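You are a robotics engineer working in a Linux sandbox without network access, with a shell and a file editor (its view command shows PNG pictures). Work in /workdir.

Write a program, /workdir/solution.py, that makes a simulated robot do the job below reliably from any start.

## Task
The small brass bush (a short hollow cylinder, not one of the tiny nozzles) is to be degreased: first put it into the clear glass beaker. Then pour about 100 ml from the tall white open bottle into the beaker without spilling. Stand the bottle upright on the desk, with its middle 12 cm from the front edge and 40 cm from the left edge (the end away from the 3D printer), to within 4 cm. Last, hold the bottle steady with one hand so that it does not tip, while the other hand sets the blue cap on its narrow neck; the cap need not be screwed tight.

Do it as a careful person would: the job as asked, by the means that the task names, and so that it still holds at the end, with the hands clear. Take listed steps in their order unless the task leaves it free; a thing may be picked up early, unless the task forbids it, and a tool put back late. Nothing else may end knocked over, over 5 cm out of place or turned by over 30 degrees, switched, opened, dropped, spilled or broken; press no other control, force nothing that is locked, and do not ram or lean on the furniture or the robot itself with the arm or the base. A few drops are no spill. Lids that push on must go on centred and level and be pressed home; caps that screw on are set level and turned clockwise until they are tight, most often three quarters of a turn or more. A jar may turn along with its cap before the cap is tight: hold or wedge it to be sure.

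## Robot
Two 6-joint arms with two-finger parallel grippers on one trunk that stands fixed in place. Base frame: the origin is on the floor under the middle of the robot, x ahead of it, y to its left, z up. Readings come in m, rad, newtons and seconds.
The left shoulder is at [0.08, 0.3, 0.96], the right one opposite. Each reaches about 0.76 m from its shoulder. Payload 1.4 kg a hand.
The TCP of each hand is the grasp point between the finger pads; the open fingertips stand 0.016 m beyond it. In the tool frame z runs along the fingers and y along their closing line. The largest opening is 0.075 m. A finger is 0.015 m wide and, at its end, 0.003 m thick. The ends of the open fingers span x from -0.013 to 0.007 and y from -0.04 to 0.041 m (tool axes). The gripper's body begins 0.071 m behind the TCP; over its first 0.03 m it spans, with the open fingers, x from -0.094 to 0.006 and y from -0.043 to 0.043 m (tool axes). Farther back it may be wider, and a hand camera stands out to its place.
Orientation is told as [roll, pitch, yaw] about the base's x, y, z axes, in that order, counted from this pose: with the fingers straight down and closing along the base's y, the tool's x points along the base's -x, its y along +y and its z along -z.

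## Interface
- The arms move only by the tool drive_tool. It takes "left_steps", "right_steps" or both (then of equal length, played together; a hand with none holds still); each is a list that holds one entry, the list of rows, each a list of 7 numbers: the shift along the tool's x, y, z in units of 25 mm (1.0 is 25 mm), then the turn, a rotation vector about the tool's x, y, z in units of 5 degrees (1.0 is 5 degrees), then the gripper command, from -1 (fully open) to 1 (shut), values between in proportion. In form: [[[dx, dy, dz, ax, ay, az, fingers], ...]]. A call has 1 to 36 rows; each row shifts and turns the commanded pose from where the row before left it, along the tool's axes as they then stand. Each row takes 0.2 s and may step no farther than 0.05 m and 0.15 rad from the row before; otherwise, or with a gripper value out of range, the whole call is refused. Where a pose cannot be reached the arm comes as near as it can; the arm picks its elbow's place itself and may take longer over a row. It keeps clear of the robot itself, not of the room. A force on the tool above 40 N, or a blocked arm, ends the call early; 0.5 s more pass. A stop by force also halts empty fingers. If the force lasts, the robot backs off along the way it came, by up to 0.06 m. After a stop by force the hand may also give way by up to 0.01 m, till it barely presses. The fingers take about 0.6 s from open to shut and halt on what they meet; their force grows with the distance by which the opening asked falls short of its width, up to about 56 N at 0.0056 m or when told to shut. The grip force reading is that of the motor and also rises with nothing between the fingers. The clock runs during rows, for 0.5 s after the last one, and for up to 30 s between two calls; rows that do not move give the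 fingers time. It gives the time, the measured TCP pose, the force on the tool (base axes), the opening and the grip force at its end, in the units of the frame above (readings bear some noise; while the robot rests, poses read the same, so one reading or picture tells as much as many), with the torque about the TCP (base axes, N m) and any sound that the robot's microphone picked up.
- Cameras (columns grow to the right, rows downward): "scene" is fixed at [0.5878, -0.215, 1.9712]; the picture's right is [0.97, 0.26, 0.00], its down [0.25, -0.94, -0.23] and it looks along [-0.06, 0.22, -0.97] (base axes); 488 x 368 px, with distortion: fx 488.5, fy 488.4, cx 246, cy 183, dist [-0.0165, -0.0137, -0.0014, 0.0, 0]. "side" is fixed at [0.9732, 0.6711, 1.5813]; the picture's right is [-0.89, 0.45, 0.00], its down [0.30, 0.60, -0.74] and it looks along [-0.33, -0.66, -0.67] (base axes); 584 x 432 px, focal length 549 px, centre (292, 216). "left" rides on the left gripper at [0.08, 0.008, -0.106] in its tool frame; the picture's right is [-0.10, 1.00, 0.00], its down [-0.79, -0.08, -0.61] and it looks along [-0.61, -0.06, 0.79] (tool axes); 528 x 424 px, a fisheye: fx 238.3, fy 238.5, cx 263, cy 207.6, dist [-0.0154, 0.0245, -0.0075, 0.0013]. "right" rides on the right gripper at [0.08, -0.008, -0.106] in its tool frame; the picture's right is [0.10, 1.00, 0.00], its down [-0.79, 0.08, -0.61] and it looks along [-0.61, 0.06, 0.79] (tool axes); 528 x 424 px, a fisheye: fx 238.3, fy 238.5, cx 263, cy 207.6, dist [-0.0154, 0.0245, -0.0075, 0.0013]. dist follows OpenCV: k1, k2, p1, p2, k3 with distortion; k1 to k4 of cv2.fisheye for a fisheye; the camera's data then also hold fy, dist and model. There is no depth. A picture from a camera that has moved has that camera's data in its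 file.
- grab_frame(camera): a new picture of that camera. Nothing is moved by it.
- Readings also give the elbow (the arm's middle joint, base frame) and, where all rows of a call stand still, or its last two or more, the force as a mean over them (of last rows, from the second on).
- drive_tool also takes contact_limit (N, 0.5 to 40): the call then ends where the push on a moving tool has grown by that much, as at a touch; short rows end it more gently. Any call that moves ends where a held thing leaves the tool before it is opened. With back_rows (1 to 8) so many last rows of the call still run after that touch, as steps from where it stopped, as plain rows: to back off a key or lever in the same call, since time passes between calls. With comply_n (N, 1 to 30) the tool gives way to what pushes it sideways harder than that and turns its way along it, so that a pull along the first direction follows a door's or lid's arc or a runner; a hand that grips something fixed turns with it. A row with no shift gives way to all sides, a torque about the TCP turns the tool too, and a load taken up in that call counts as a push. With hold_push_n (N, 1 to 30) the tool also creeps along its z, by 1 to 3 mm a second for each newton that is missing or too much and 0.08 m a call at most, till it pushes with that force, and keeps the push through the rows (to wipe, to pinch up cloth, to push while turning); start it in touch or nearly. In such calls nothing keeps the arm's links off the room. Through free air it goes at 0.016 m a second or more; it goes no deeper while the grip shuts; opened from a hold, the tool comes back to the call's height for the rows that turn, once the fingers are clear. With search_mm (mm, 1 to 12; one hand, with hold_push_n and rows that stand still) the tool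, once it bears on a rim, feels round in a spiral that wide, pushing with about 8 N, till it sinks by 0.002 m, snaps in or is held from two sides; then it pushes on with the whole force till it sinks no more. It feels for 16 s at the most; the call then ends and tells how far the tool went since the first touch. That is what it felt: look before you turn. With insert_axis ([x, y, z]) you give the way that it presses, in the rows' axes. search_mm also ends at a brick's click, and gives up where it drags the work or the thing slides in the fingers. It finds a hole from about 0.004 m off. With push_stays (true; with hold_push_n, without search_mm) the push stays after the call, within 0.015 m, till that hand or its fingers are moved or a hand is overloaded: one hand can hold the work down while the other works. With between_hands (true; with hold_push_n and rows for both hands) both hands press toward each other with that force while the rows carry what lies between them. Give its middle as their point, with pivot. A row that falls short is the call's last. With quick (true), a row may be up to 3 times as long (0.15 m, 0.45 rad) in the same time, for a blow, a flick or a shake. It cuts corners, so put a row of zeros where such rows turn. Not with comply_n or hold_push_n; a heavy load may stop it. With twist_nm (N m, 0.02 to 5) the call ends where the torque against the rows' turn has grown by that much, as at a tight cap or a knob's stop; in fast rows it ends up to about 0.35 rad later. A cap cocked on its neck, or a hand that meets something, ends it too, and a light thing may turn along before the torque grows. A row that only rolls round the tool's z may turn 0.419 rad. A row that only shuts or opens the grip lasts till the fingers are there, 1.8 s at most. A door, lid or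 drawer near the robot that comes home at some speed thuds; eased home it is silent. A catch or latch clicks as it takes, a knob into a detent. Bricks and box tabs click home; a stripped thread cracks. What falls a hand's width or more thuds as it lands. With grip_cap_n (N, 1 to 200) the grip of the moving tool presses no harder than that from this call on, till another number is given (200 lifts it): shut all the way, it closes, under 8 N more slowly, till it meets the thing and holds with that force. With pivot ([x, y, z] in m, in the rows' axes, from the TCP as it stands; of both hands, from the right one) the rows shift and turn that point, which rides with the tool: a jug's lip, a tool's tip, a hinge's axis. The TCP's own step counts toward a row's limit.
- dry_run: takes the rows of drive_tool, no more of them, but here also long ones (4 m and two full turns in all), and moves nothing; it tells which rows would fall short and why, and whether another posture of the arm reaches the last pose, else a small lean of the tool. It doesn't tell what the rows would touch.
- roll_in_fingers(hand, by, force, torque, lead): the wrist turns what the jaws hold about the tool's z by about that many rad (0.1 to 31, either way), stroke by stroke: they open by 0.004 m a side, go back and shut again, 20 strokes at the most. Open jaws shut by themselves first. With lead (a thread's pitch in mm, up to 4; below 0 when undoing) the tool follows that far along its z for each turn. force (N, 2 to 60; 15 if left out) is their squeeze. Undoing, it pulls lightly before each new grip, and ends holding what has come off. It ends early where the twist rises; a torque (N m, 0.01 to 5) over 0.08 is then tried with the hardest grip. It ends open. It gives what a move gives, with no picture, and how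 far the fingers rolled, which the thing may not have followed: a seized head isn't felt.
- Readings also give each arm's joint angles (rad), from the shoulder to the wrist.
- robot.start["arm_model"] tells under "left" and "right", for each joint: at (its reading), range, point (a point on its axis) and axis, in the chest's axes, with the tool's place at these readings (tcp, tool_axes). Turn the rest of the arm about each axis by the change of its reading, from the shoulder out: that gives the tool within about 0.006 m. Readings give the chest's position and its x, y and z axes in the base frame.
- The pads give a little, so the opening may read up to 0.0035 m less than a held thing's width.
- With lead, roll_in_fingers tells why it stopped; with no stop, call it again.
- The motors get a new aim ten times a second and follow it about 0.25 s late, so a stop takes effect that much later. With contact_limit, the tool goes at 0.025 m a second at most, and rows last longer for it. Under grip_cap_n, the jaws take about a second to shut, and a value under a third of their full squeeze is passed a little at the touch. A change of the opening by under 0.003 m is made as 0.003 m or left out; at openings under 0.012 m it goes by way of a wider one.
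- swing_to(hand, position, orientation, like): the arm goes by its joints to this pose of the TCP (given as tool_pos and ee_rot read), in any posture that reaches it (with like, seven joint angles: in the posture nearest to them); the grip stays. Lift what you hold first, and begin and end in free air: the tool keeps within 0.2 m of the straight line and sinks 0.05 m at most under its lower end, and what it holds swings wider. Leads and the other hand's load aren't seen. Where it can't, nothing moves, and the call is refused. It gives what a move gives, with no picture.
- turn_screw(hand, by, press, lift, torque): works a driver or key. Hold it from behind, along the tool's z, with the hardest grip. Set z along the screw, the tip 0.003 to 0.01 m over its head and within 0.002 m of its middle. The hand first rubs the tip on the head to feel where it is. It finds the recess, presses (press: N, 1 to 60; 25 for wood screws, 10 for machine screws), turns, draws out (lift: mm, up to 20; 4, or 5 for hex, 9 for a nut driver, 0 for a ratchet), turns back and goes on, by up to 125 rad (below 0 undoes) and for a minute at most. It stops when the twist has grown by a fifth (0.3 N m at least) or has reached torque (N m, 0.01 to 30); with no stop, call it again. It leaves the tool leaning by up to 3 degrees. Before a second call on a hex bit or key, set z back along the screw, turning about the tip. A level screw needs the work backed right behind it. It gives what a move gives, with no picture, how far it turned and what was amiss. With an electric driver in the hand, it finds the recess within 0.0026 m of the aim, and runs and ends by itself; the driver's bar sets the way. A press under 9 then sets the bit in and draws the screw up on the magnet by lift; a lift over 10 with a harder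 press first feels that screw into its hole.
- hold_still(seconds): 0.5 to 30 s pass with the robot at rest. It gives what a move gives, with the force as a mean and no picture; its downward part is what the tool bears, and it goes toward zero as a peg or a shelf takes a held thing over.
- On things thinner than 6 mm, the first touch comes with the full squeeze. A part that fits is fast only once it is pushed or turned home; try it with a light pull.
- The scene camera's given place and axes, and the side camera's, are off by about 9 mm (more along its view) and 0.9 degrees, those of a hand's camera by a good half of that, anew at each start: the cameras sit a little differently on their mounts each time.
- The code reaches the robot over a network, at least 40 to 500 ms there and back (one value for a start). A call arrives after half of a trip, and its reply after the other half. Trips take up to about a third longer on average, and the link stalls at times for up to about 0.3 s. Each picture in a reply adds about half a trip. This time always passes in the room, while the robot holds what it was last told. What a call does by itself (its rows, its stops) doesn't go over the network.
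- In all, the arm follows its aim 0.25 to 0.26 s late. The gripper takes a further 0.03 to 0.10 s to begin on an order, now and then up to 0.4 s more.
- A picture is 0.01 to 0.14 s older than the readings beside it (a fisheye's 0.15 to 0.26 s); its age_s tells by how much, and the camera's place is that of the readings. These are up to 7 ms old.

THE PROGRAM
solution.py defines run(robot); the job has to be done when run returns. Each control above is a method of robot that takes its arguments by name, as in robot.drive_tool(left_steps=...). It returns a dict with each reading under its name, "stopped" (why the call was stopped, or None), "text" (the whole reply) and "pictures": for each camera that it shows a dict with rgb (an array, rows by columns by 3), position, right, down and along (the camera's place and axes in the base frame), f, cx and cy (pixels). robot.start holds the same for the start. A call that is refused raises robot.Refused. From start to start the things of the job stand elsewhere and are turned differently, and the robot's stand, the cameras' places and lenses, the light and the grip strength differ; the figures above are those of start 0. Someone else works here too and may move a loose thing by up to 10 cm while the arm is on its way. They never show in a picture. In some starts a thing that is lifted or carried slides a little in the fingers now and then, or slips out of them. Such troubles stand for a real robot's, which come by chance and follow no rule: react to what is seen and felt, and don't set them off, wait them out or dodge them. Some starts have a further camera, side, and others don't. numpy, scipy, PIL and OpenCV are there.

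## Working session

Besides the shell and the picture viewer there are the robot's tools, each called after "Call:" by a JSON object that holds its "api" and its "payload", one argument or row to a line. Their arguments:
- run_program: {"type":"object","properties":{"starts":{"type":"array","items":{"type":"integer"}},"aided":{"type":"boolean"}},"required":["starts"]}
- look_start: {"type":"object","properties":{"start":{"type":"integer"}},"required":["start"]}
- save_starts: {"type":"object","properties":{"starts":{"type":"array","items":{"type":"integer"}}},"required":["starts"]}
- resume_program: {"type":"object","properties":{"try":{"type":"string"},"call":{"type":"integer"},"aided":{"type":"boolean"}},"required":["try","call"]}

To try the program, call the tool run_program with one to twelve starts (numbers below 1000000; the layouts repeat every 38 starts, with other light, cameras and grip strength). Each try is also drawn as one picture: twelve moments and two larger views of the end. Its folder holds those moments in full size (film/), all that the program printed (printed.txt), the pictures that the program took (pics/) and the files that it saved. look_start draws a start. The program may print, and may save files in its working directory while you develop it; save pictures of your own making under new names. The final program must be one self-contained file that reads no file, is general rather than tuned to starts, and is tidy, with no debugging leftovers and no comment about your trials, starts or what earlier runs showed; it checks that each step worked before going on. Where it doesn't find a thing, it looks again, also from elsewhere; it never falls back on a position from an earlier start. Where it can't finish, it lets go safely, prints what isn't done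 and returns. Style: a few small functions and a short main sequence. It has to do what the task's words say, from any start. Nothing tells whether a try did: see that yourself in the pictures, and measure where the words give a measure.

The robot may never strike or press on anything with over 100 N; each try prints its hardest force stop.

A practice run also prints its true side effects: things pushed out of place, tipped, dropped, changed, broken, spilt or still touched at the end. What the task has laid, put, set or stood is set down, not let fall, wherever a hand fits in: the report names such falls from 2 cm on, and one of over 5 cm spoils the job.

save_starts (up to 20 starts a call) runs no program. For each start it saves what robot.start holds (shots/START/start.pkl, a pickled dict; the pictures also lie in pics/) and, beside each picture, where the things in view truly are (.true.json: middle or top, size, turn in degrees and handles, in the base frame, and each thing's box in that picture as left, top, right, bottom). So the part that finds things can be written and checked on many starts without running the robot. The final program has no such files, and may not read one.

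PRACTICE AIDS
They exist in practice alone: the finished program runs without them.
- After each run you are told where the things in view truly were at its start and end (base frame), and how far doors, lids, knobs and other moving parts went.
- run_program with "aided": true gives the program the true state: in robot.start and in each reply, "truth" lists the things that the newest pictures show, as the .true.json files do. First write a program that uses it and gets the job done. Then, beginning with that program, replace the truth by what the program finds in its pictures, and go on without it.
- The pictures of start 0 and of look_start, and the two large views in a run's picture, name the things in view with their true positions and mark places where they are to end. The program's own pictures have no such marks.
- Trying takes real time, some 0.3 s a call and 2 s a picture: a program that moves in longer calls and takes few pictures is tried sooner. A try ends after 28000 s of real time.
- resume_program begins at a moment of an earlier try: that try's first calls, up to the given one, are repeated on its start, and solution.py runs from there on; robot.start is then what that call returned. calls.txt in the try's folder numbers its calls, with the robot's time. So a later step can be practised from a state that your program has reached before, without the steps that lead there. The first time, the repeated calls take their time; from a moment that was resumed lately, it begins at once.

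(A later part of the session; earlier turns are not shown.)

```bash
cd /workdir && cat dev/src/10_geom* dev/src/20_see*
```

```text
"""Degrease the brass bush: bush into the beaker, pour 100 ml, stand the bottle, set its cap on.

The hand cameras do all the finding. The same pictures calibrate the arms, whose readings are
some degrees off: the room's straight edges give a camera's bearing, the things give its place.
Poses are 4 x 4 matrices in the base frame; most helpers also take stacks of them.
"""
from contextlib import suppress
from copy import copy
from dataclasses import dataclass, replace
from functools import lru_cache

import cv2
import numpy as np
from numpy import radians
from numpy.linalg import inv, norm
from scipy.optimize import least_squares
from scipy.spatial import cKDTree
from scipy.spatial.transform import Rotation

X, Y, Z = np.eye(3)
DESK_HEIGHT = 0.75
DESK_DEPTH = 0.60


class Trouble(Exception):
    """A step cannot be finished."""


class Setback(Trouble):
    """A step has gone wrong in a way that another try may mend."""


class Slip(Exception):
    """A held thing has left the fingers."""


# ---------------------------------------------------------------- poses

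def shift(offset):
    offset = np.asarray(offset, float)
    pose = np.tile(np.eye(4), offset.shape[:-1] + (1, 1))
    pose[..., :3, 3] = offset
    return pose


def turn(axis, angle=1.0):
    vector = np.asarray(axis, float) * np.asarray(angle, float)[..., None]
    pose = shift(0 * vector)
    pose[..., :3, :3] = Rotation.from_rotvec(vector.reshape(-1, 3)).as_matrix().reshape(vector.shape + (3,))
    return pose


def place(pose):
    return pose[..., :3, 3]


def rotation_vector(pose):
    return Rotation.from_matrix(pose[..., :3, :3].reshape(-1, 3, 3)).as_rotvec().reshape(place(pose).shape)


def carry(pose, points):
    return points @ pose[..., :3, :3].swapaxes(-1, -2) + place(pose)[..., None, :]


def unit(vectors):
    return vectors / (norm(vectors, axis=-1, keepdims=True) + 1e-12)


def pointing(yaw, tilt):
    """The hand's bearing with a level closing line and the fingers tilted forward from straight down."""
    return turn(Z, yaw) @ turn(Y, np.pi - np.asarray(tilt))


def line(start, end, step=0.02):
    """Poses along the straight way from start (left out) to end."""
    way, twist = place(end) - place(start), rotation_vector(inv(start) @ end)
    count = int(max(norm(way), 0.25 * norm(twist)) / step) + 1
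    share = np.arange(1, count + 1) / count
    return shift(share[:, None] * way) @ start @ turn(twist, share)


def grid(*axes):
    """All combinations of the given values, as one flat array for each axis."""
    return [a.ravel() for a in np.meshgrid(*axes, indexing='ij')]


# ---------------------------------------------------------------- kinematics

LINKS = np.array([0.264, 0.2522, 0.0739])
ELBOW_KINK = 0.2402
LEAST_BEND = 0.3            # a straighter elbow does not come to rest
WRIST_TO_TCP = np.array([0.044, 0.0, 0.1666])
JOINT_LOW = np.array([-1.9, -1.5, ELBOW_KINK + LEAST_BEND, -1.5, -1.5, -2.0])
JOINT_HIGH = np.array([1.9, 2.0, 3.0, 1.5, 1.5, 2.0])


def skeleton(base, joints):
    """Shoulder, elbow, forearm's end and wrist, and the tool's pose."""
    azimuth, pitches = joints[..., 0], np.cumsum(joints[..., 1:4], -1)
    slopes = pitches - [0, ELBOW_KINK, 0]
    outward = np.stack([np.cos(azimuth), np.sin(azimuth), 0 * azimuth], -1)[..., None, :]
    links = (LINKS * np.sin(slopes))[..., None] * outward + (LINKS * np.cos(slopes))[..., None] * Z
    bones = base + np.cumsum(np.concatenate([0.02 * outward, links], -2), -2)
    tool = (shift(bones[..., 3, :]) @ turn(Z, azimuth) @ turn(Y, pitches[..., 2])
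            @ turn(X, joints[..., 4]) @ turn(Z, joints[..., 5]) @ shift(WRIST_TO_TCP))
    return bones, tool


def solve_joints(base, tool, least_bend=0.0):
    """Joint angles for a tool pose, or for the nearest one where it is too far."""
    wrist = place(tool @ shift(-WRIST_TO_TCP)) - base
    azimuth = np.arctan2(wrist[..., 1], wrist[..., 0])
    m = turn(Z, -azimuth) @ tool
    pitch = np.arctan2(m[..., 0, 2], m[..., 2, 2]) % (2 * np.pi)
    out = np.hypot(wrist[..., 0], wrist[..., 1]) - 0.02 - LINKS[2] * np.sin(pitch)
    up = wrist[..., 2] - LINKS[2] * np.cos(pitch)
    a, b = LINKS[:2]
    bend = np.arccos(np.clip((out ** 2 + up ** 2 - a * a - b * b) / (2 * a * b), -1, np.cos(least_bend)))
    shoulder = np.arctan2(out, up) - np.arctan2(b * np.sin(bend), a + b * np.cos(bend))
    elbow = bend + ELBOW_KINK
    return np.stack([azimuth, shoulder, elbow, pitch - shoulder - elbow,
                     -np.arcsin(np.clip(m[..., 1, 2], -1, 1)), np.arctan2(m[..., 1, 0], m[..., 1, 1])], -1)


# ---------------------------------------------------------------- shapes

@dataclass(eq=False)
class Thing:
    """A solid of revolution. Its own frame has the origin under its middle and z up its axis."""
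    name: str
    profile: tuple        # (radius, height) from the foot to the top
    tint: tuple           # the mix of log red, green and blue in which it outshines the desk
    contrast: float       # by about how much at the least
    topless: bool = False  # whether its outline leaves out the top face

    @property
    def radius(self):
        return self.profile[0][0]

    @property
    def height(self):
        return self.profile[-1][1]


GREY = (1 / 3, 1 / 3, 1 / 3)
BUSH = Thing('brass bush', ((0.008, 0), (0.008, 0.016)), (1, 0, -1), 0.6)
BEAKER = Thing('beaker', ((0.035, 0), (0.035, 0.095)), GREY, 0.15)
BOTTLE = Thing('bottle', ((0.033, 0), (0.033, 0.110), (0.0135, 0.137), (0.0135, 0.155)), GREY, 0.8)
CAP = Thing('cap', ((0.017, 0), (0.017, 0.016)), (-1, 0, 1), 0.6)
CAP_WALL = replace(CAP, topless=True)       # at a grazing view the cap's top looks grey


def outline(thing, eye, detail=6):
    """Points round a thing's silhouette as seen from eye, both in its own frame."""
    radius, height = np.array(thing.profile, float).T
    away, above = norm(eye[..., :2], axis=-1, keepdims=True), eye[..., 2:]
    flare = np.diff(radius) / np.diff(height)
    grazing = np.arccos(np.clip((radius[1:] + flare * (above - height[1:])) / away, -1, 1))
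    grazing = np.concatenate([np.pi * (above < 0), grazing, np.pi * (above > height[-1]) * (not thing.topless)], -1)
    knots = 2 * len(radius)
    blend = np.maximum(0, 1 - abs(np.arange((knots - 1) * detail + 1)[:, None] / detail - np.arange(knots)))
    blend = np.concatenate([blend, blend[-2::-1]])
    angle = np.repeat(grazing, 2, -1)[..., 1:-1] @ blend.T
    angle[..., len(blend) // 2 + 1:] *= -1
    angle += np.arctan2(eye[..., 1:2], eye[..., :1])
    radius, height = blend @ np.repeat(radius, 2), blend @ np.repeat(height, 2)
    return np.stack([radius * np.cos(angle), radius * np.sin(angle), height + 0 * angle], -1)


# Cross-sections along the tool's z: (z, least x, most x, thickness). A finger's start at its pad.
FINGER = ((0.016, -0.011, 0.006, 0.003), (0.0, -0.022, 0.006, 0.009), (-0.02, -0.04, 0.006, 0.019),
          (-0.03, -0.06, 0.006, 0.025), (-0.042, -0.097, 0.006, 0.031), (-0.06, -0.097, 0.006, 0.031))
PALM = ((-0.06, -0.097, 0.008, 0.045), (-0.085, -0.097, 0.008, 0.045))
MOTOR = ((-0.085, -0.074, -0.014, 0.03), (-0.17, -0.074, -0.014, 0.03))
FINGERTIP = np.array([0.006, 0.0015, 0.016])
CAMERA_RADIUS = 0.016


def hand_parts(opening):
    """The corners of each cross-section of the two fingers, the palm and the motor."""
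    def sections(rows, inner, sign):
        return np.array([[(x, sign * y, z) for x, y in ((back, inner(t)), (front, inner(t)), (front, outer), (back, outer))]
                         for z, back, front, t in rows for outer in [max(inner(t), 0) + t]])
    return ([sections(FINGER, lambda t: opening / 2, sign) for sign in (1, -1)]
            + [sections(rows, lambda t: -t, 1) for rows in (PALM, MOTOR)])


# ---------------------------------------------------------------- pictures

class View:
    """A picture from a hand's camera, with the joint readings that go with it."""

    def __init__(self, arm, picture, opening):
        self.arm, self.opening = arm, opening
        self.joints = solve_joints(arm.base, camera_pose(picture) @ inv(arm.mount))
        self.focal = np.array([picture['f'], picture['fy']])
        self.centre = np.array([picture['cx'], picture['cy']])
        angle = np.linspace(0, 1.3, 300)
        self.lens = angle, angle * np.polyval([*picture['dist'][::-1], 1], angle ** 2)
        self.rgb = cv2.GaussianBlur(picture['rgb'].astype(np.float32), (0, 0), 0.6)
        self.logs = np.log(self.rgb + 6)
        self.free = self.unhidden()
        self.lines = self.straight_edges()

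    @property
    def camera(self):
        return arm_model(self.arm.base, self.joints, self.arm.errors)[1] @ mount_model(self.arm.mount, self.arm.errors)

    def pixels(self, points):
        """Where points of the camera's frame show."""
        off_axis = np.hypot(points[..., 0], points[..., 1]) + 1e-9
        bent = np.interp(np.arctan2(off_axis, points[..., 2]), *self.lens)
        return points[..., :2] * (bent / off_axis)[..., None] * self.focal + self.centre

    def rays(self, pixels):
        flat = (pixels - self.centre) / self.focal
        angle = np.interp(norm(flat, axis=-1, keepdims=True), *self.lens[::-1])
        return np.concatenate([unit(flat) * np.sin(angle), np.cos(angle)], -1)

    def project(self, points):
        return self.pixels(carry(inv(self.camera), points))

    def unhidden(self):
        """1 where the picture shows the room, 0 on the own hand and outside the lens."""
        free = np.zeros(self.rgb.shape[:2], np.float32)
        cv2.circle(free, self.centre.astype(int).tolist(), int(1.08 * self.focal[0]), 1, -1)
        to_camera = inv(mount_model(self.arm.mount, self.arm.errors))
        for part in hand_parts(self.opening):
            for pair in zip(part, part[1:]):
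                corners = np.concatenate(pair)
                points = (corners[:, None] + corners).reshape(-1, 3) / 2
                cv2.fillConvexPoly(free, cv2.convexHull(self.pixels(carry(to_camera, points)).astype(np.int32)), 0)
        return cv2.erode(free, np.ones((9, 9)), borderValue=0)

    def whole(self):
        """This view with nothing left out, for an outline that runs along the fingers."""
        view = copy(self)
        view.free = np.ones_like(self.free)
        return view

    def without(self, points, margin=3):
        """This view with what covers these points left out."""
        view, cover = copy(self), np.zeros_like(self.free)
        cv2.fillConvexPoly(cover, cv2.convexHull(self.project(points).round().astype(np.int32)), 1)
        view.free = self.free * (1 - cv2.dilate(cover, np.ones((2 * margin + 1, 2 * margin + 1))))
        return view

    def straight_edges(self):
        """For each straight edge: the normal of its plane, the ray to its middle, its angular error."""
        grey = (16 * np.sqrt(self.rgb.mean(-1))).clip(0, 255).astype(np.uint8)
        ends = cv2.createLineSegmentDetector(cv2.LSD_REFINE_STD, 1.0, 0.6, 1.0).detect(grey)[0]
        ends = np.zeros((0, 2, 2)) if ends is None else ends.reshape(-1, 2, 2)
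        length = norm(ends[:, 0] - ends[:, 1], axis=-1)
        keep = (length > 14) & (sample(self.free, ends).min(-1) > 0.5)
        rays = self.rays(ends[keep])
        return unit(np.cross(rays[:, 0], rays[:, 1])), unit(rays.sum(1)), 0.005 + 0.35 / length[keep]


def camera_pose(picture):
    axes = np.array([picture['right'], picture['down'], picture['along']]).T
    return shift(picture['position']) @ turn(Rotation.from_matrix(axes).as_rotvec())


def sample(image, pixels):
    flat = np.float32(pixels).reshape(-1, 2)
    sheet = np.resize(flat, (len(flat) // 1024 + 1, 1024, 2))
    values = cv2.remap(image, sheet, None, cv2.INTER_LINEAR).reshape(-1, *image.shape[2:])
    return values[:len(flat)].reshape(pixels.shape[:-1] + image.shape[2:])


def pieces(pixels):
    """Middles, outward normals and lengths of the pieces of an outline in the picture."""
    step = np.diff(pixels, axis=-2)
    return pixels[..., 1:, :] - step / 2, unit(step[..., ::-1] * [-1, 1]), norm(step, axis=-1)


def silhouette(view, thing, pose, detail):
    to_camera = inv(view.camera) @ pose
    points = outline(thing, place(inv(to_camera)), detail)
    return points, *pieces(view.pixels(carry(to_camera, points)))


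def match(views, thing, poses, width):
    """How well the thing stands out at each pose, from -1 to 1; hidden outline counts for nothing."""
    total, seen = 0, 0
    for view in views:
        _, middle, normal, length = silhouette(view, thing, poses, 4)
        weight = sample(view.free, middle) * length / length.sum(-1, keepdims=True)
        shade = cv2.GaussianBlur(view.logs @ np.float32(thing.tint), (0, 0), width / 3)
        step = sample(shade, middle - width * normal) - sample(shade, middle + width * normal)
        score = np.interp(step / thing.contrast, (-1, 1, 4, 8), (-1, 1, 1, 0))
        if thing is BOTTLE:         # before the light wall, a faint edge of either sign has to do
            along = width * normal[..., ::-1] * [-1, 1]
            askew = sample(shade, middle - along) - sample(shade, middle + along)
            score = np.where(abs(step) < 0.5, 0.8 * (step ** 2 - askew ** 2) / (step ** 2 + askew ** 2 + 0.01), score)
        total = total + (weight * score).sum(-1)
        seen = seen + weight.sum(-1)
    return total / np.maximum(seen, 0.7 * np.sqrt(len(views)))


def search(views, thing, low, high, width=2.0, taken=()):
    """The best place on the desk between two corners and off the taken (spot, radius) pairs, and its match."""
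    for step in (0.005, 0.0015):
        x, y = grid(*[np.arange(a, b + step, step) for a, b in zip(low, high)])
        feet = np.stack([x, y, np.full_like(x, DESK_HEIGHT)], -1)
        scores = np.concatenate([match(views, thing, shift(part), width)
                                 for part in np.array_split(feet, len(feet) // 4000 + 1)])
        for spot, radius in taken:
            scores[norm(feet - spot, axis=-1) < radius + thing.radius - 0.005] = -1
        best = feet[scores.argmax()]
        low, high = best[:2] - 0.006, best[:2] + 0.006
    return best, scores.max()


def trace(view, thing, pose, span):
    """Looks across the expected outline for the real one.

    Gives outline points in the thing's frame, the planes through the lens that they
    are seen in, and the share of the outline that each stands for.
    """
    points, middle, normal, length = silhouette(view, thing, pose, 10)
    across = np.arange(-span - 1, span + 1.01, 0.25)
    comb = middle[:, None] + across[:, None] * normal[:, None]
    colour, shade = sample(view.rgb, comb), sample(view.logs, comb) @ thing.tint
    jump = norm(colour[:, :-8] - colour[:, 8:], axis=-1)
    rise = jump / 30 if thing is BOTTLE else (shade[:, :-8] - shade[:, 8:]) / thing.contrast
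    strength = jump * np.clip(rise, 0, 1)
    peak = (strength * np.exp(-0.5 * (across[4:-4] / span) ** 2)).argmax(1)
    rows = np.arange(len(peak))
    near = np.maximum(strength - 0.7 * strength[rows, peak, None], 0) * (abs(np.arange(strength.shape[1]) - peak[:, None]) < 6)
    edge = middle + (near @ across[4:-4] / (near.sum(1) + 1e-9))[:, None] * normal
    along = normal[:, ::-1] * [-1, 1]
    askew = norm(sample(view.rgb, edge + 2 * along) - sample(view.rgb, edge - 2 * along), axis=-1) / (jump[rows, peak] + 1e-9)
    good = (rise[rows, peak] > 0.3) & (askew < 0.7) & (sample(view.free, edge) > 0.5) & (length > 0.05)
    planes = unit(np.cross(view.rays(edge), view.rays(edge + along)))
    return ((points[1:] + points[:-1]) / 2)[good], planes[good], (length / length.sum())[good]


def soften(errors, scale=1.0):
    """Residuals whose squares grow only slowly for outliers."""
    return np.sign(errors) * scale * np.sqrt(np.log1p((errors / scale) ** 2))


def off_plane(points, planes):
    """How far points of the camera's frame lie from their planes, in about pixels."""
    return 240 * (unit(points) * planes).sum(-1)


def measure(views, thing, pose, slack, lean=1e-4, spans=(5, 3, 2)):
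    """Fits a thing's pose to its outlines. Gives the pose, the traces and the share of outline that fits."""
    middle = shift(Z * thing.height / 2)
    lenses = [inv(view.camera) for view in views]
    prior = np.r_[np.broadcast_to(slack, 3), lean, lean, 0.25]       # the last is the blur's share in the size, in pixels

    def moved(change):
        return shift(change[:3]) @ pose @ middle @ turn([*change[3:5], 0]) @ inv(middle)

    def misses(change):
        return np.concatenate([off_plane(carry(lens @ moved(change), points), planes)
                               for lens, (points, planes, _) in zip(lenses, traces)]) + change[5]

    change = np.zeros(6)
    for span in spans:
        traces = [trace(view, thing, moved(change), span) for view in views]
        shares = np.concatenate([share for _, _, share in traces])
        change = least_squares(lambda c: np.r_[soften(misses(c), span / 4) * 10 * np.sqrt(shares), c / prior],
                               change, x_scale=prior, method='lm').x
    return moved(change), traces, shares[abs(misses(change)) < 1].sum() / len(views)


def fingertips(view):
    """The fingertips that stand out against a light wall, as (point of the tool, ray) pairs."""
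    found = []
    to_camera = inv(mount_model(view.arm.mount, view.arm.errors))
    for sign in (1, -1) if view.opening > 0.03 else (0,):
        tip = (FINGERTIP + Y * view.opening / 2) * [1, sign, 1]
        pixel, root = view.pixels(carry(to_camera, np.array([tip, tip + [0, sign * 0.004, -0.02]])))
        outward = unit(pixel - root)
        along, across = np.mgrid[-30:22:0.25, -24:24:0.25]
        window = pixel + along[..., None] * outward + across[..., None] * outward[::-1] * [-1, 1]
        grey = sample(view.rgb.mean(-1), window)
        dark, light = np.percentile(grey[:40], 5), np.median(grey[-60:])
        _, labels, stats, _ = cv2.connectedComponentsWithStats(np.uint8(grey < (dark + light) / 2))
        if light < 1.6 * dark or len(stats) < 2:
            continue
        finger = labels == 1 + stats[1:, cv2.CC_STAT_AREA].argmax()
        end = finger & (along > along[finger].max() - 3)
        if along[end].max() < 20 and np.ptp(across[end]) < 10:
            found.append((tip, view.rays(window[end].mean(0) + outward)))
    return found


# ---------------------------------------------------------------- calibration

# An arm's errors: six joint offsets, the sag of three joints, the camera's turn and shift
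# on its mount, the shoulder's shift. Together they leave the TCP about where it reads at the home pose.
USUAL_ERRORS = np.r_[radians([0.8, 1.6, 1.8, 4, 2, 4, 0.6, 0.9, 0.7, 0.5, 0.5, 0.5]), 0.004, 0.004, 0.006, 0.04, 0.03, 0.02]
LEVERS = np.array([[1, 0, 0], [0.7, 1, 0], [0.3, 0.4, 1]])


def joint_errors(joints, errors):
    sag = np.sin(np.cumsum(joints[..., 1:4], -1) - [0, ELBOW_KINK, 0]) @ LEVERS * errors[..., 6:9]
    return errors[..., :6] + sag @ np.eye(6)[1:4]


def mount_model(mount, errors):
    return mount @ shift(errors[..., 12:15]) @ turn(errors[..., 9:12])


def arm_model(base, joints, errors):
    return skeleton(base + errors[..., None, 15:], joints + joint_errors(joints, errors))


def stack(groups, widths):
    """Joins the groups' arrays column by column, with a first column that tells each row's group."""
    columns = [np.concatenate([np.zeros((0, w)), *[np.reshape(g[i], (-1, w)) for g in groups]])
               for i, w in enumerate(widths)]
    return np.repeat(np.arange(len(groups)), [len(g[0]) for g in groups]).astype(int), *columns


def calibrate(arms, views, sightings, scales=(1,)):
    """Fits the arms' errors and the things' places to all that was seen.

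    A sighting is (view, spot, trace); a spot is the foot of a thing, which is updated in place.
    """
    spots = list({id(spot): spot for _, spot, _ in sightings}.values())
    arm_of = [arms.index(view.arm) for view in views]
    bases = np.array([view.arm.base for view in views])[:, None]
    joints, mounts = np.array([view.joints for view in views]), np.array([view.arm.mount for view in views])
    line_view, normals, middles, spread = stack([view.lines for view in views], (3, 3, 1))
    which, points, planes, shares = stack([seen for _, _, seen in sightings], (3, 3, 1))
    edge_view = np.array([views.index(view) for view, _, _ in sightings], int)[which]
    edge_spot = np.array([[id(s) for s in spots].index(id(spot)) for _, spot, _ in sightings], int)[which]
    tip_arm, tips, tip_rays = stack([([t for t, _ in arm.tips], [r for _, r in arm.tips]) for arm in arms], (3, 3))
    start = np.concatenate([arm.errors for arm in arms] + [spot[:2] for spot in spots])
    count = len(arms) * len(USUAL_ERRORS)
    shoulders, homes = np.array([arm.base for arm in arms])[:, None], np.array([arm.home for arm in arms])

    def residuals(values, scale):
        errors, feet = values[:count].reshape(len(arms), -1), values[count:].reshape(-1, 2)
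        cameras = arm_model(bases, joints, errors[arm_of])[1] @ mount_model(mounts, errors[arm_of])
        axes = cameras[line_view, :3, :3]
        askew = np.einsum('nij,nj->ni', axes, normals) / np.sqrt(1.05 - np.einsum('nij,nj->ni', axes, middles) ** 2)
        askew = np.take_along_axis(askew, abs(askew).argmin(1)[:, None], 1) / spread
        in_room = points + np.c_[feet, np.full(len(feet), DESK_HEIGHT)][edge_spot]
        missed = off_plane(carry(inv(cameras)[edge_view], in_room[:, None])[:, 0], planes)
        lenses = inv(mount_model(np.array([arm.mount for arm in arms]), errors))
        return np.r_[0.5 * scale * np.tanh(askew[:, 0] / scale),
                     soften(missed, scale ** 2) * 5 * np.sqrt(shares[:, 0]),
                     soften(800 * (unit(carry(lenses[tip_arm], tips[:, None])[:, 0]) - tip_rays), 3 * scale).ravel(),
                     place(arm_model(shoulders, homes, errors)[1] - skeleton(shoulders, homes)[1]).ravel() / 0.002,
                     (errors / USUAL_ERRORS).ravel(), (values - start)[count:] / 0.1]

    values = start
    for scale in scales:
        values = least_squares(residuals, values, args=(1.5 * scale,), x_scale=0.01, method='lm', ftol=1e-4).x
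    for arm, errors in zip(arms, values[:count].reshape(len(arms), -1)):
        arm.errors = errors
    for spot, foot in zip(spots, values[count:].reshape(-1, 2)):
        spot[:2] = foot
```

```bash
cd /workdir && cat dev/src/25_arm* dev/src/28_plan*
```

```text
# ---------------------------------------------------------------- arms

FULL_OPENING = 0.075
PLAY = radians([0.23, 0.62, 0.3, 0.3, 0.33, 0.27])      # by how much each soft joint trails its command
SAG = radians([0, 0.65, 0.55, 1.3, 0, 0])               # how far the bottle's weight draws each joint down


@dataclass
class Hand:
    """How wide a hand is open, what it holds, that thing's pose in the tool's frame, and how finely to model it."""
    opening: float = FULL_OPENING
    load: Thing = None
    hold: np.ndarray = None
    spacing: float = 0.032


class Arm:
    """One arm. Joint angles are as read; poses are true ones, by the calibration so far."""

    def __init__(self, robot, name):
        self.robot, self.name = robot, name
        self.side = 1 if name == 'left' else -1
        self.base = np.array([0.06, 0.3 * self.side, 0.96])
        self.errors, self.tips = np.zeros(len(USUAL_ERRORS)), []
        self.note(robot.start)
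        self.mount = inv(skeleton(self.base, self.joints)[1]) @ camera_pose(robot.start['pictures'][name])
        self.home, self.aim, self.grip = self.joints, self.joints, -1.0
        self.load, self.hold = None, None       # the held thing and its pose in the tool's frame
        self.misses = 0                         # grasps in a row that came up empty

    def note(self, reply):
        bearing = Rotation.from_euler('xyz', reply[f'{self.name}_ee_rot']).as_rotvec()
        self.joints = solve_joints(self.base, shift(reply[f'{self.name}_tool_pos']) @ turn(bearing) @ turn(Y, np.pi))
        self.opening, self.time = reply[f'{self.name}_grip_width'], reply['time']

    @property
    def pose(self):
        return arm_model(self.base, self.joints, self.errors)[1]

    @property
    def hand(self):
        return Hand(self.opening, self.load, self.hold)

    @property
    def holds(self):
        """Whether the fingers are still as far apart as the load is wide."""
        return self.load is not None and self.opening > 1.6 * self.load.radius - 0.003

    def azimuth(self, spot):
        return np.arctan2(spot[1] - self.base[1], spot[0] - self.base[0])

    def joints_for(self, poses):
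        joints = solve_joints(self.base + self.errors[15:], poses)
        return joints - joint_errors(joints, self.errors)

    def room(self, poses):
        """About how far each pose is within reach."""
        joints = self.joints_for(poses)
        above = 0.1 * (joints - JOINT_LOW)
        above[..., 2] = 0.002 + (np.cos(LEAST_BEND / 2) - np.cos((joints[..., 2] - ELBOW_KINK).clip(0) / 2)) / 2
        return np.minimum(above, 0.1 * (JOINT_HIGH - joints)).min(-1)

    def paced(self, way, speed):
        """One set of joint angles for each row along a way, which starts and ends gently."""
        way = np.concatenate([np.linspace(a, b, 8) for a, b in zip(way, way[1:])])
        tools, steps = skeleton(self.base, way)[1], abs(np.diff(way, axis=0))
        moves = inv(tools[:-1]) @ tools[1:]
        effort = np.max([steps.max(1) / 0.1, steps[:, 2] / (0.15 * np.maximum(way[1:, 2] - ELBOW_KINK, 0.2)),
                         norm(place(moves), axis=1) / 0.035, norm(rotation_vector(moves), axis=1) / 0.12], 0)
        effort = np.r_[0, np.cumsum(effort / speed + 1e-9)]
        index = np.arange(int(effort[-1]) + 1)
        if len(index) > 2:
            index = np.arange(len(index) + 2)
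        pace = np.minimum(np.minimum(index + 1, len(index) - index), 3)
        return np.stack([np.interp(np.cumsum(pace) / pace.sum() * effort[-1], effort, q) for q in way.T], -1)

    def drive(self, aims, **options):
        """Commands these joint angles, one set a row. Tells whether all rows ran."""
        for first in range(0, len(aims), 36):
            tools = skeleton(self.base, np.vstack([self.aim, aims[first:first + 36]]))[1]
            moves = inv(tools[:-1]) @ tools[1:]
            rows = np.c_[place(moves) / 0.025, rotation_vector(moves) / radians(5), np.full(len(moves), self.grip)]
            reply = self.robot.drive_tool(**{f'{self.name}_steps': [rows.tolist()]}, **options)
            self.note(reply)
            astray = 'out of reach' in reply['text'] or norm(place(tools[-1] - skeleton(self.base, self.joints)[1])) > 0.045
            halted = reply['stopped'] or astray
            self.aim = self.joints if halted else aims[first:first + 36][-1]
            if astray and not reply['stopped']:         # the rows are steps, so the commanded pose has to be known again
                with suppress(self.robot.Refused):
                    self.note(self.robot.swing_to(hand=self.name, position=reply[f'{self.name}_tool_pos'],
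                                                  orientation=reply[f'{self.name}_ee_rot'], like=reply[f'{self.name}_joint angles']))
            if self.load is not None and not self.holds:
                lost, self.load = self.load, None
                raise Slip(f'the {lost.name} has left the fingers')
            if halted:
                return False
        return True

    def command(self, aims, speed):
        aims = solve_joints(self.base, skeleton(self.base, aims)[1], LEAST_BEND).clip(JOINT_LOW - 0.025, JOINT_HIGH + 0.025)
        return self.drive(self.paced(np.vstack([self.aim, aims]), speed))

    def follow(self, way, speed=1.0):
        """Goes through these joint angles. The command leads each joint by as much as it trails."""
        way, sag = np.vstack([self.joints, way]), SAG * (self.load is BOTTLE)
        leads = [(self.aim + sag - self.joints).clip(-PLAY - 0.02, PLAY + 0.02)]
        for step in np.diff(way, axis=0):
            usual = PLAY * np.clip(step / 0.005, -1, 1)
            afresh = abs(step) > np.where((usual - leads[-1]) * step > 0, 0.001, 0.02)
            leads.append(np.where(afresh, usual, leads[-1]))
        return self.command(way - sag + [leads[1], *leads[1:]], speed)

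    def press(self, pose, depth):
        """Edges toward the pose's place in plan and pushes deeper by depth. Gives how far the hand has sunk."""
        height = place(self.pose)[2]
        self.command(self.aim - self.joints + self.joints_for(shift(Z * (height - depth - place(pose)[2])) @ pose), 0.1)
        return height - place(self.pose)[2]

    def reach(self, poses, speed):
        """Goes through these poses, and on to the last if it is stopped on the way."""
        way = self.joints_for(poses).reshape(-1, 6)
        for _ in range(3):
            if self.follow(way, speed):
                return
            way = way[min(abs(way - self.joints).max(1).argmin() + 1, len(way) - 1):]
        raise Trouble(f'the {self.name} arm is blocked')

    def settle(self, pose, within=0.002, tries=5):
        """Corrects the command until the hand is at the pose."""
        for _ in range(tries):
            if norm(place(self.pose - pose)) < within and norm(rotation_vector(inv(pose) @ self.pose)) < 10 * within:
                break
            self.follow(self.joints_for(pose))

    def glide(self, pose, stride=1.0, speed=0.5):
        """Goes straight to the pose, aiming anew after each stride. Tells whether nothing stopped it."""
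        return all(self.follow(self.joints_for(line(self.pose, goal)), speed) for goal in line(self.pose, pose, stride))

    def land(self, pose):
        """Sinks from a pose just above the desk until the hand, or its load, rests on it lightly."""
        self.follow(self.joints_for(shift(-0.005 * Z) @ pose), 0.1)
        DBG('  land', (1e3 * place(self.pose - pose)).round(1), 'elbow', np.degrees(self.joints[2]).round())
        for _ in range(3):
            sunk = self.press(pose, 0.004)
            DBG('  land', (1e3 * place(self.pose - pose)).round(1))
            if sunk < 0.002:
                break

    def rise(self):
        """Goes straight up out of the things on the desk, as far as the arm reaches."""
        poses = shift(np.outer(np.arange(0.02, DESK_HEIGHT + 0.23 - place(self.pose)[2], 0.02), Z)) @ self.pose
        poses = poses[np.cumprod(self.room(poses) > 0).astype(bool)]
        if len(poses):
            self.follow(self.joints_for(poses), 0.7)

    def rest(self, rows=1, **options):
        return self.drive(np.tile(self.aim, (rows, 1)), **options)

    def open(self, width=FULL_OPENING):
        self.grip = max(1 - 2 * width / FULL_OPENING, -1.0)
        self.load = None
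        self.rest(2)

    def squeeze(self, force):
        self.grip = 1.0
        if not self.rest(5, grip_cap_n=force):
            self.rest(5, grip_cap_n=force)

    def look(self, rows=1):
        if rows:
            self.rest(rows)
        return View(self, self.robot.grab_frame(camera=self.name)['pictures'][self.name], self.opening)


# ---------------------------------------------------------------- clearance

def box(low, high):
    """A block: its middle, its half sizes, and a radius that is added round its plan."""
    return [*np.add(low, high) / 2, *np.subtract(high, low) / 2, 0]


def post(x, y, radius, height, foot=0.0):
    return [x, y, foot + height / 2, 0, 0, height / 2, radius]


TRUNK = box((-0.4, -0.45, 0), (0.17, 0.45, 0.94))
# The workplace, from the desk's front left corner.
FURNISHINGS = np.array([
    box((0.05, 0.09, -0.7), (0.7, 1, 0.17)),         # next desk
    box((0.68, -2, -0.7), (1, 1, 2)),                # wall
    box((0.47, -2, 0.41), (1, 1, 2)),                # bins on the wall
    box((0.16, -2, 0), (0.7, -0.75, 0.7)),           # printer
    box((0.03, -2, 0), (0.2, -0.76, 0.15)),          # its base
    box((0.2, -0.72, 0), (0.32, -0.61, 0.25)),       # test tower and spray bottle
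    post(0.412, -0.553, 0.085, 0.075),               # bowl
    post(0.061, -0.585, 0.055, 0.010),               # note pad
    post(0.268, -0.452, 0.045, 0.015),               # nozzle packet
    post(0.158, -0.092, 0.028, 0.005),               # key tags
    post(0.25, -0.113, 0.028, 0.005)])


def block_distance(points, block):
    x, y, up = np.moveaxis(abs(points - np.float32(block[:3])) - np.float32(block[3:6]), -1, 0)
    flat = np.hypot(x.clip(0), y.clip(0)) + np.maximum(x, y).clip(None, 0) - np.float32(block[6])
    return np.hypot(flat.clip(0), up.clip(0)) + np.maximum(flat, up).clip(None, 0)


def between(a, b, spacing):
    """Evenly spread blends of two arrays of points, ends included."""
    return np.linspace(a, b, int(norm(a - b, axis=-1).max() / spacing) + 2)


@lru_cache(maxsize=None)
def hand_points(opening, spacing):
    """Points on the hand, in the tool's frame."""
    points = []
    for part in hand_parts(opening):
        for a, b in zip(part, part[1:]):
            sheet = between(a, b, spacing)
            sheet = between(sheet[..., [0, 3], :], sheet[..., [1, 2], :], spacing)
            points.append(between(sheet[..., 0, :], sheet[..., 1, :], spacing).reshape(-1, 3))
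    return np.unique(np.concatenate(points).round(5), axis=0)


def thing_points(thing):
    rings = np.concatenate([between(np.array(a), np.array(b), 0.03)[:-1] for a, b in zip(thing.profile, thing.profile[1:])]
                           + [[thing.profile[-1]]])
    return carry(turn(Z, np.arange(12) * np.pi / 6), rings[:, :1] * X + rings[:, 1:] * Z).reshape(-1, 3)


def arm_balls(arm, joints, hand):
    """Balls that cover the arm from its elbow on, and its load: middles, radii, and which may touch the desk."""
    bones, tool = arm_model(arm.base, joints, arm.errors)
    unturned = arm_model(arm.base, joints * [1, 1, 1, 1, 0, 0], arm.errors)[1]
    links = np.concatenate([np.linspace(bones[..., 1, :], bones[..., 2, :], 6, axis=-2), bones[..., 3:, :],
                            carry(unturned, np.array([[-0.105, 0, -0.175]]))], -2)
    camera = place(arm.mount) + np.outer([0.005, -0.025, -0.055], X) - 0.005 * Z
    own = hand_points(hand.opening, hand.spacing)
    held = np.zeros((0, 3)) if hand.load is None else carry(hand.hold, thing_points(hand.load))
    middles = np.concatenate([links, carry(tool, np.concatenate([camera, own, held]))], -2)
    counts = [links.shape[-2], len(camera), len(own), len(held)]
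    low = np.r_[np.zeros(sum(counts[:2]), bool), own[:, 2] > -0.025, np.ones(len(held), bool)]
    return np.float32(middles), np.repeat([0.04, 0.013, 0, 0], counts), low


def risk(margins):
    """What speaks against a way that has these margins."""
    return np.where(margins > 0, np.exp(-margins.clip(0) / 0.005), np.inf)


def best_of(faults, ways):
    """The least fault and its way."""
    return (faults.min(), ways[faults.argmin()]) if len(faults) else (np.inf, None)


def choose(options, complaint):
    """The option that begins with the least fault."""
    best = min(options, key=lambda option: option[0], default=(np.inf,))
    if best[0] == np.inf:
        raise Trouble(complaint)
    return best


class Space:
    """What one arm has to keep clear of: the desk, some blocks and the other arm.

    After setbacks, chance has a say among good ways, so that each try differs from the last.
    """

    def __init__(self, arm, blocks, other, setbacks):
        self.arm, self.blocks = arm, blocks
        self.chance, self.whim = np.random.default_rng(setbacks), 0.016 if setbacks else 0.0
        middles, radii, _ = other
        self.trees = {radius: cKDTree(middles[..., radii == radius, :].reshape(-1, 3)) for radius in set(radii)}

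    def apart(self, points):
        """How far points are from the other arm."""
        return np.min([tree.query(points, distance_upper_bound=0.09 + radius)[0] - radius - 0.004
                       for radius, tree in self.trees.items()], 0)

    def sight_gaps(self, eyes, target):
        """How far the other arm stays from the lines of sight to a target."""
        return self.apart(np.linspace(eyes, target, 12, axis=-2)[..., :-2, :]).min(-1)

    def gaps(self, joints, hand, landing=False):
        """The least gap at each set of joint angles. In landing, fingertips and load may near the desk."""
        middles, radii, low = arm_balls(self.arm, joints, hand)
        gaps = middles[..., 2] - DESK_HEIGHT + landing * (0.006 + 0.02 * low)
        for block in self.blocks:
            gaps = np.minimum(gaps, block_distance(middles, block))
        return (np.minimum(gaps, self.apart(middles)) - radii).min(-1)

    def margins(self, ways, hand):
        """For each row of poses, the least gap or spare reach; 0.025 and more count as plenty."""
        margins = np.minimum(self.arm.room(ways).min(-1), 0.025 - self.whim * self.chance.random(len(ways)))
        for part in np.array_split(np.flatnonzero(margins > 0), len(ways) // 100 + 1):
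            if len(part):
                gaps = self.gaps(self.arm.joints_for(ways[part]), hand, landing=True)
                margins[part] = np.minimum(margins[part], gaps.min(-1))
        return margins

    def route(self, goal, hand):
        """Joint angles of a short way to the goal with clearance, by two random via points; or None."""
        arm = self.arm
        ends = np.array([arm.joints, arm.joints_for(goal)])
        end_poses = arm_model(arm.base, ends, arm.errors)[1]
        end_gaps = self.gaps(ends, hand)
        offsets, spread = np.zeros((1, 2, 5)), np.array([0.08, 0.08, 0.08, 0.3, 0.2])
        for attempt in range(7):
            vias = shift(offsets[..., :3] + place(end_poses)) @ turn(Z, offsets[..., 3]) @ shift(-place(end_poses)) @ end_poses
            vias = solve_joints(arm.base, skeleton(arm.base, arm.joints_for(vias @ turn(Y, offsets[..., 4])))[1], least_bend=0.5)
            vias = vias.clip(JOINT_LOW, JOINT_HIGH)
            if not attempt:
                vias = ends[None]
            knots = np.stack(np.broadcast_arrays(ends[0], vias[:, 0], vias[:, 1], ends[1]), 1)
            ways = np.concatenate([np.linspace(knots[:, i], knots[:, i + 1], n, axis=1) for i, n in enumerate((8, 18, 8))], 1)
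            track = place(arm_model(arm.base, ways, arm.errors)[1])
            from_ends = (norm(track[:, :, None] - place(end_poses), axis=-1) - 0.02).clip(0)
            wanted = (end_gaps + 0.4 * from_ends).min(-1).clip(None, 0.03)
            lack = ((wanted - self.gaps(ways, hand)) / (wanted.clip(0) + 0.005)).max(1).clip(0.1)
            length = (norm(np.diff(track, axis=1), axis=-1) + 0.1 * abs(np.diff(ways, axis=1)).max(-1)).sum(1)
            best = np.argmin(length + 1.5 * lack)
            if lack[best] < 0.2 and attempt != 1:
                break
            guess = offsets[best] if attempt else np.array([-0.02, 0, 0.06, 0, 0])
            offsets = np.r_[offsets[best, None], guess + spread * 0.8 ** attempt * self.chance.normal(size=(50, 2, 5))]
        return knots[best, 1:] if lack[best] < 0.6 else None
```

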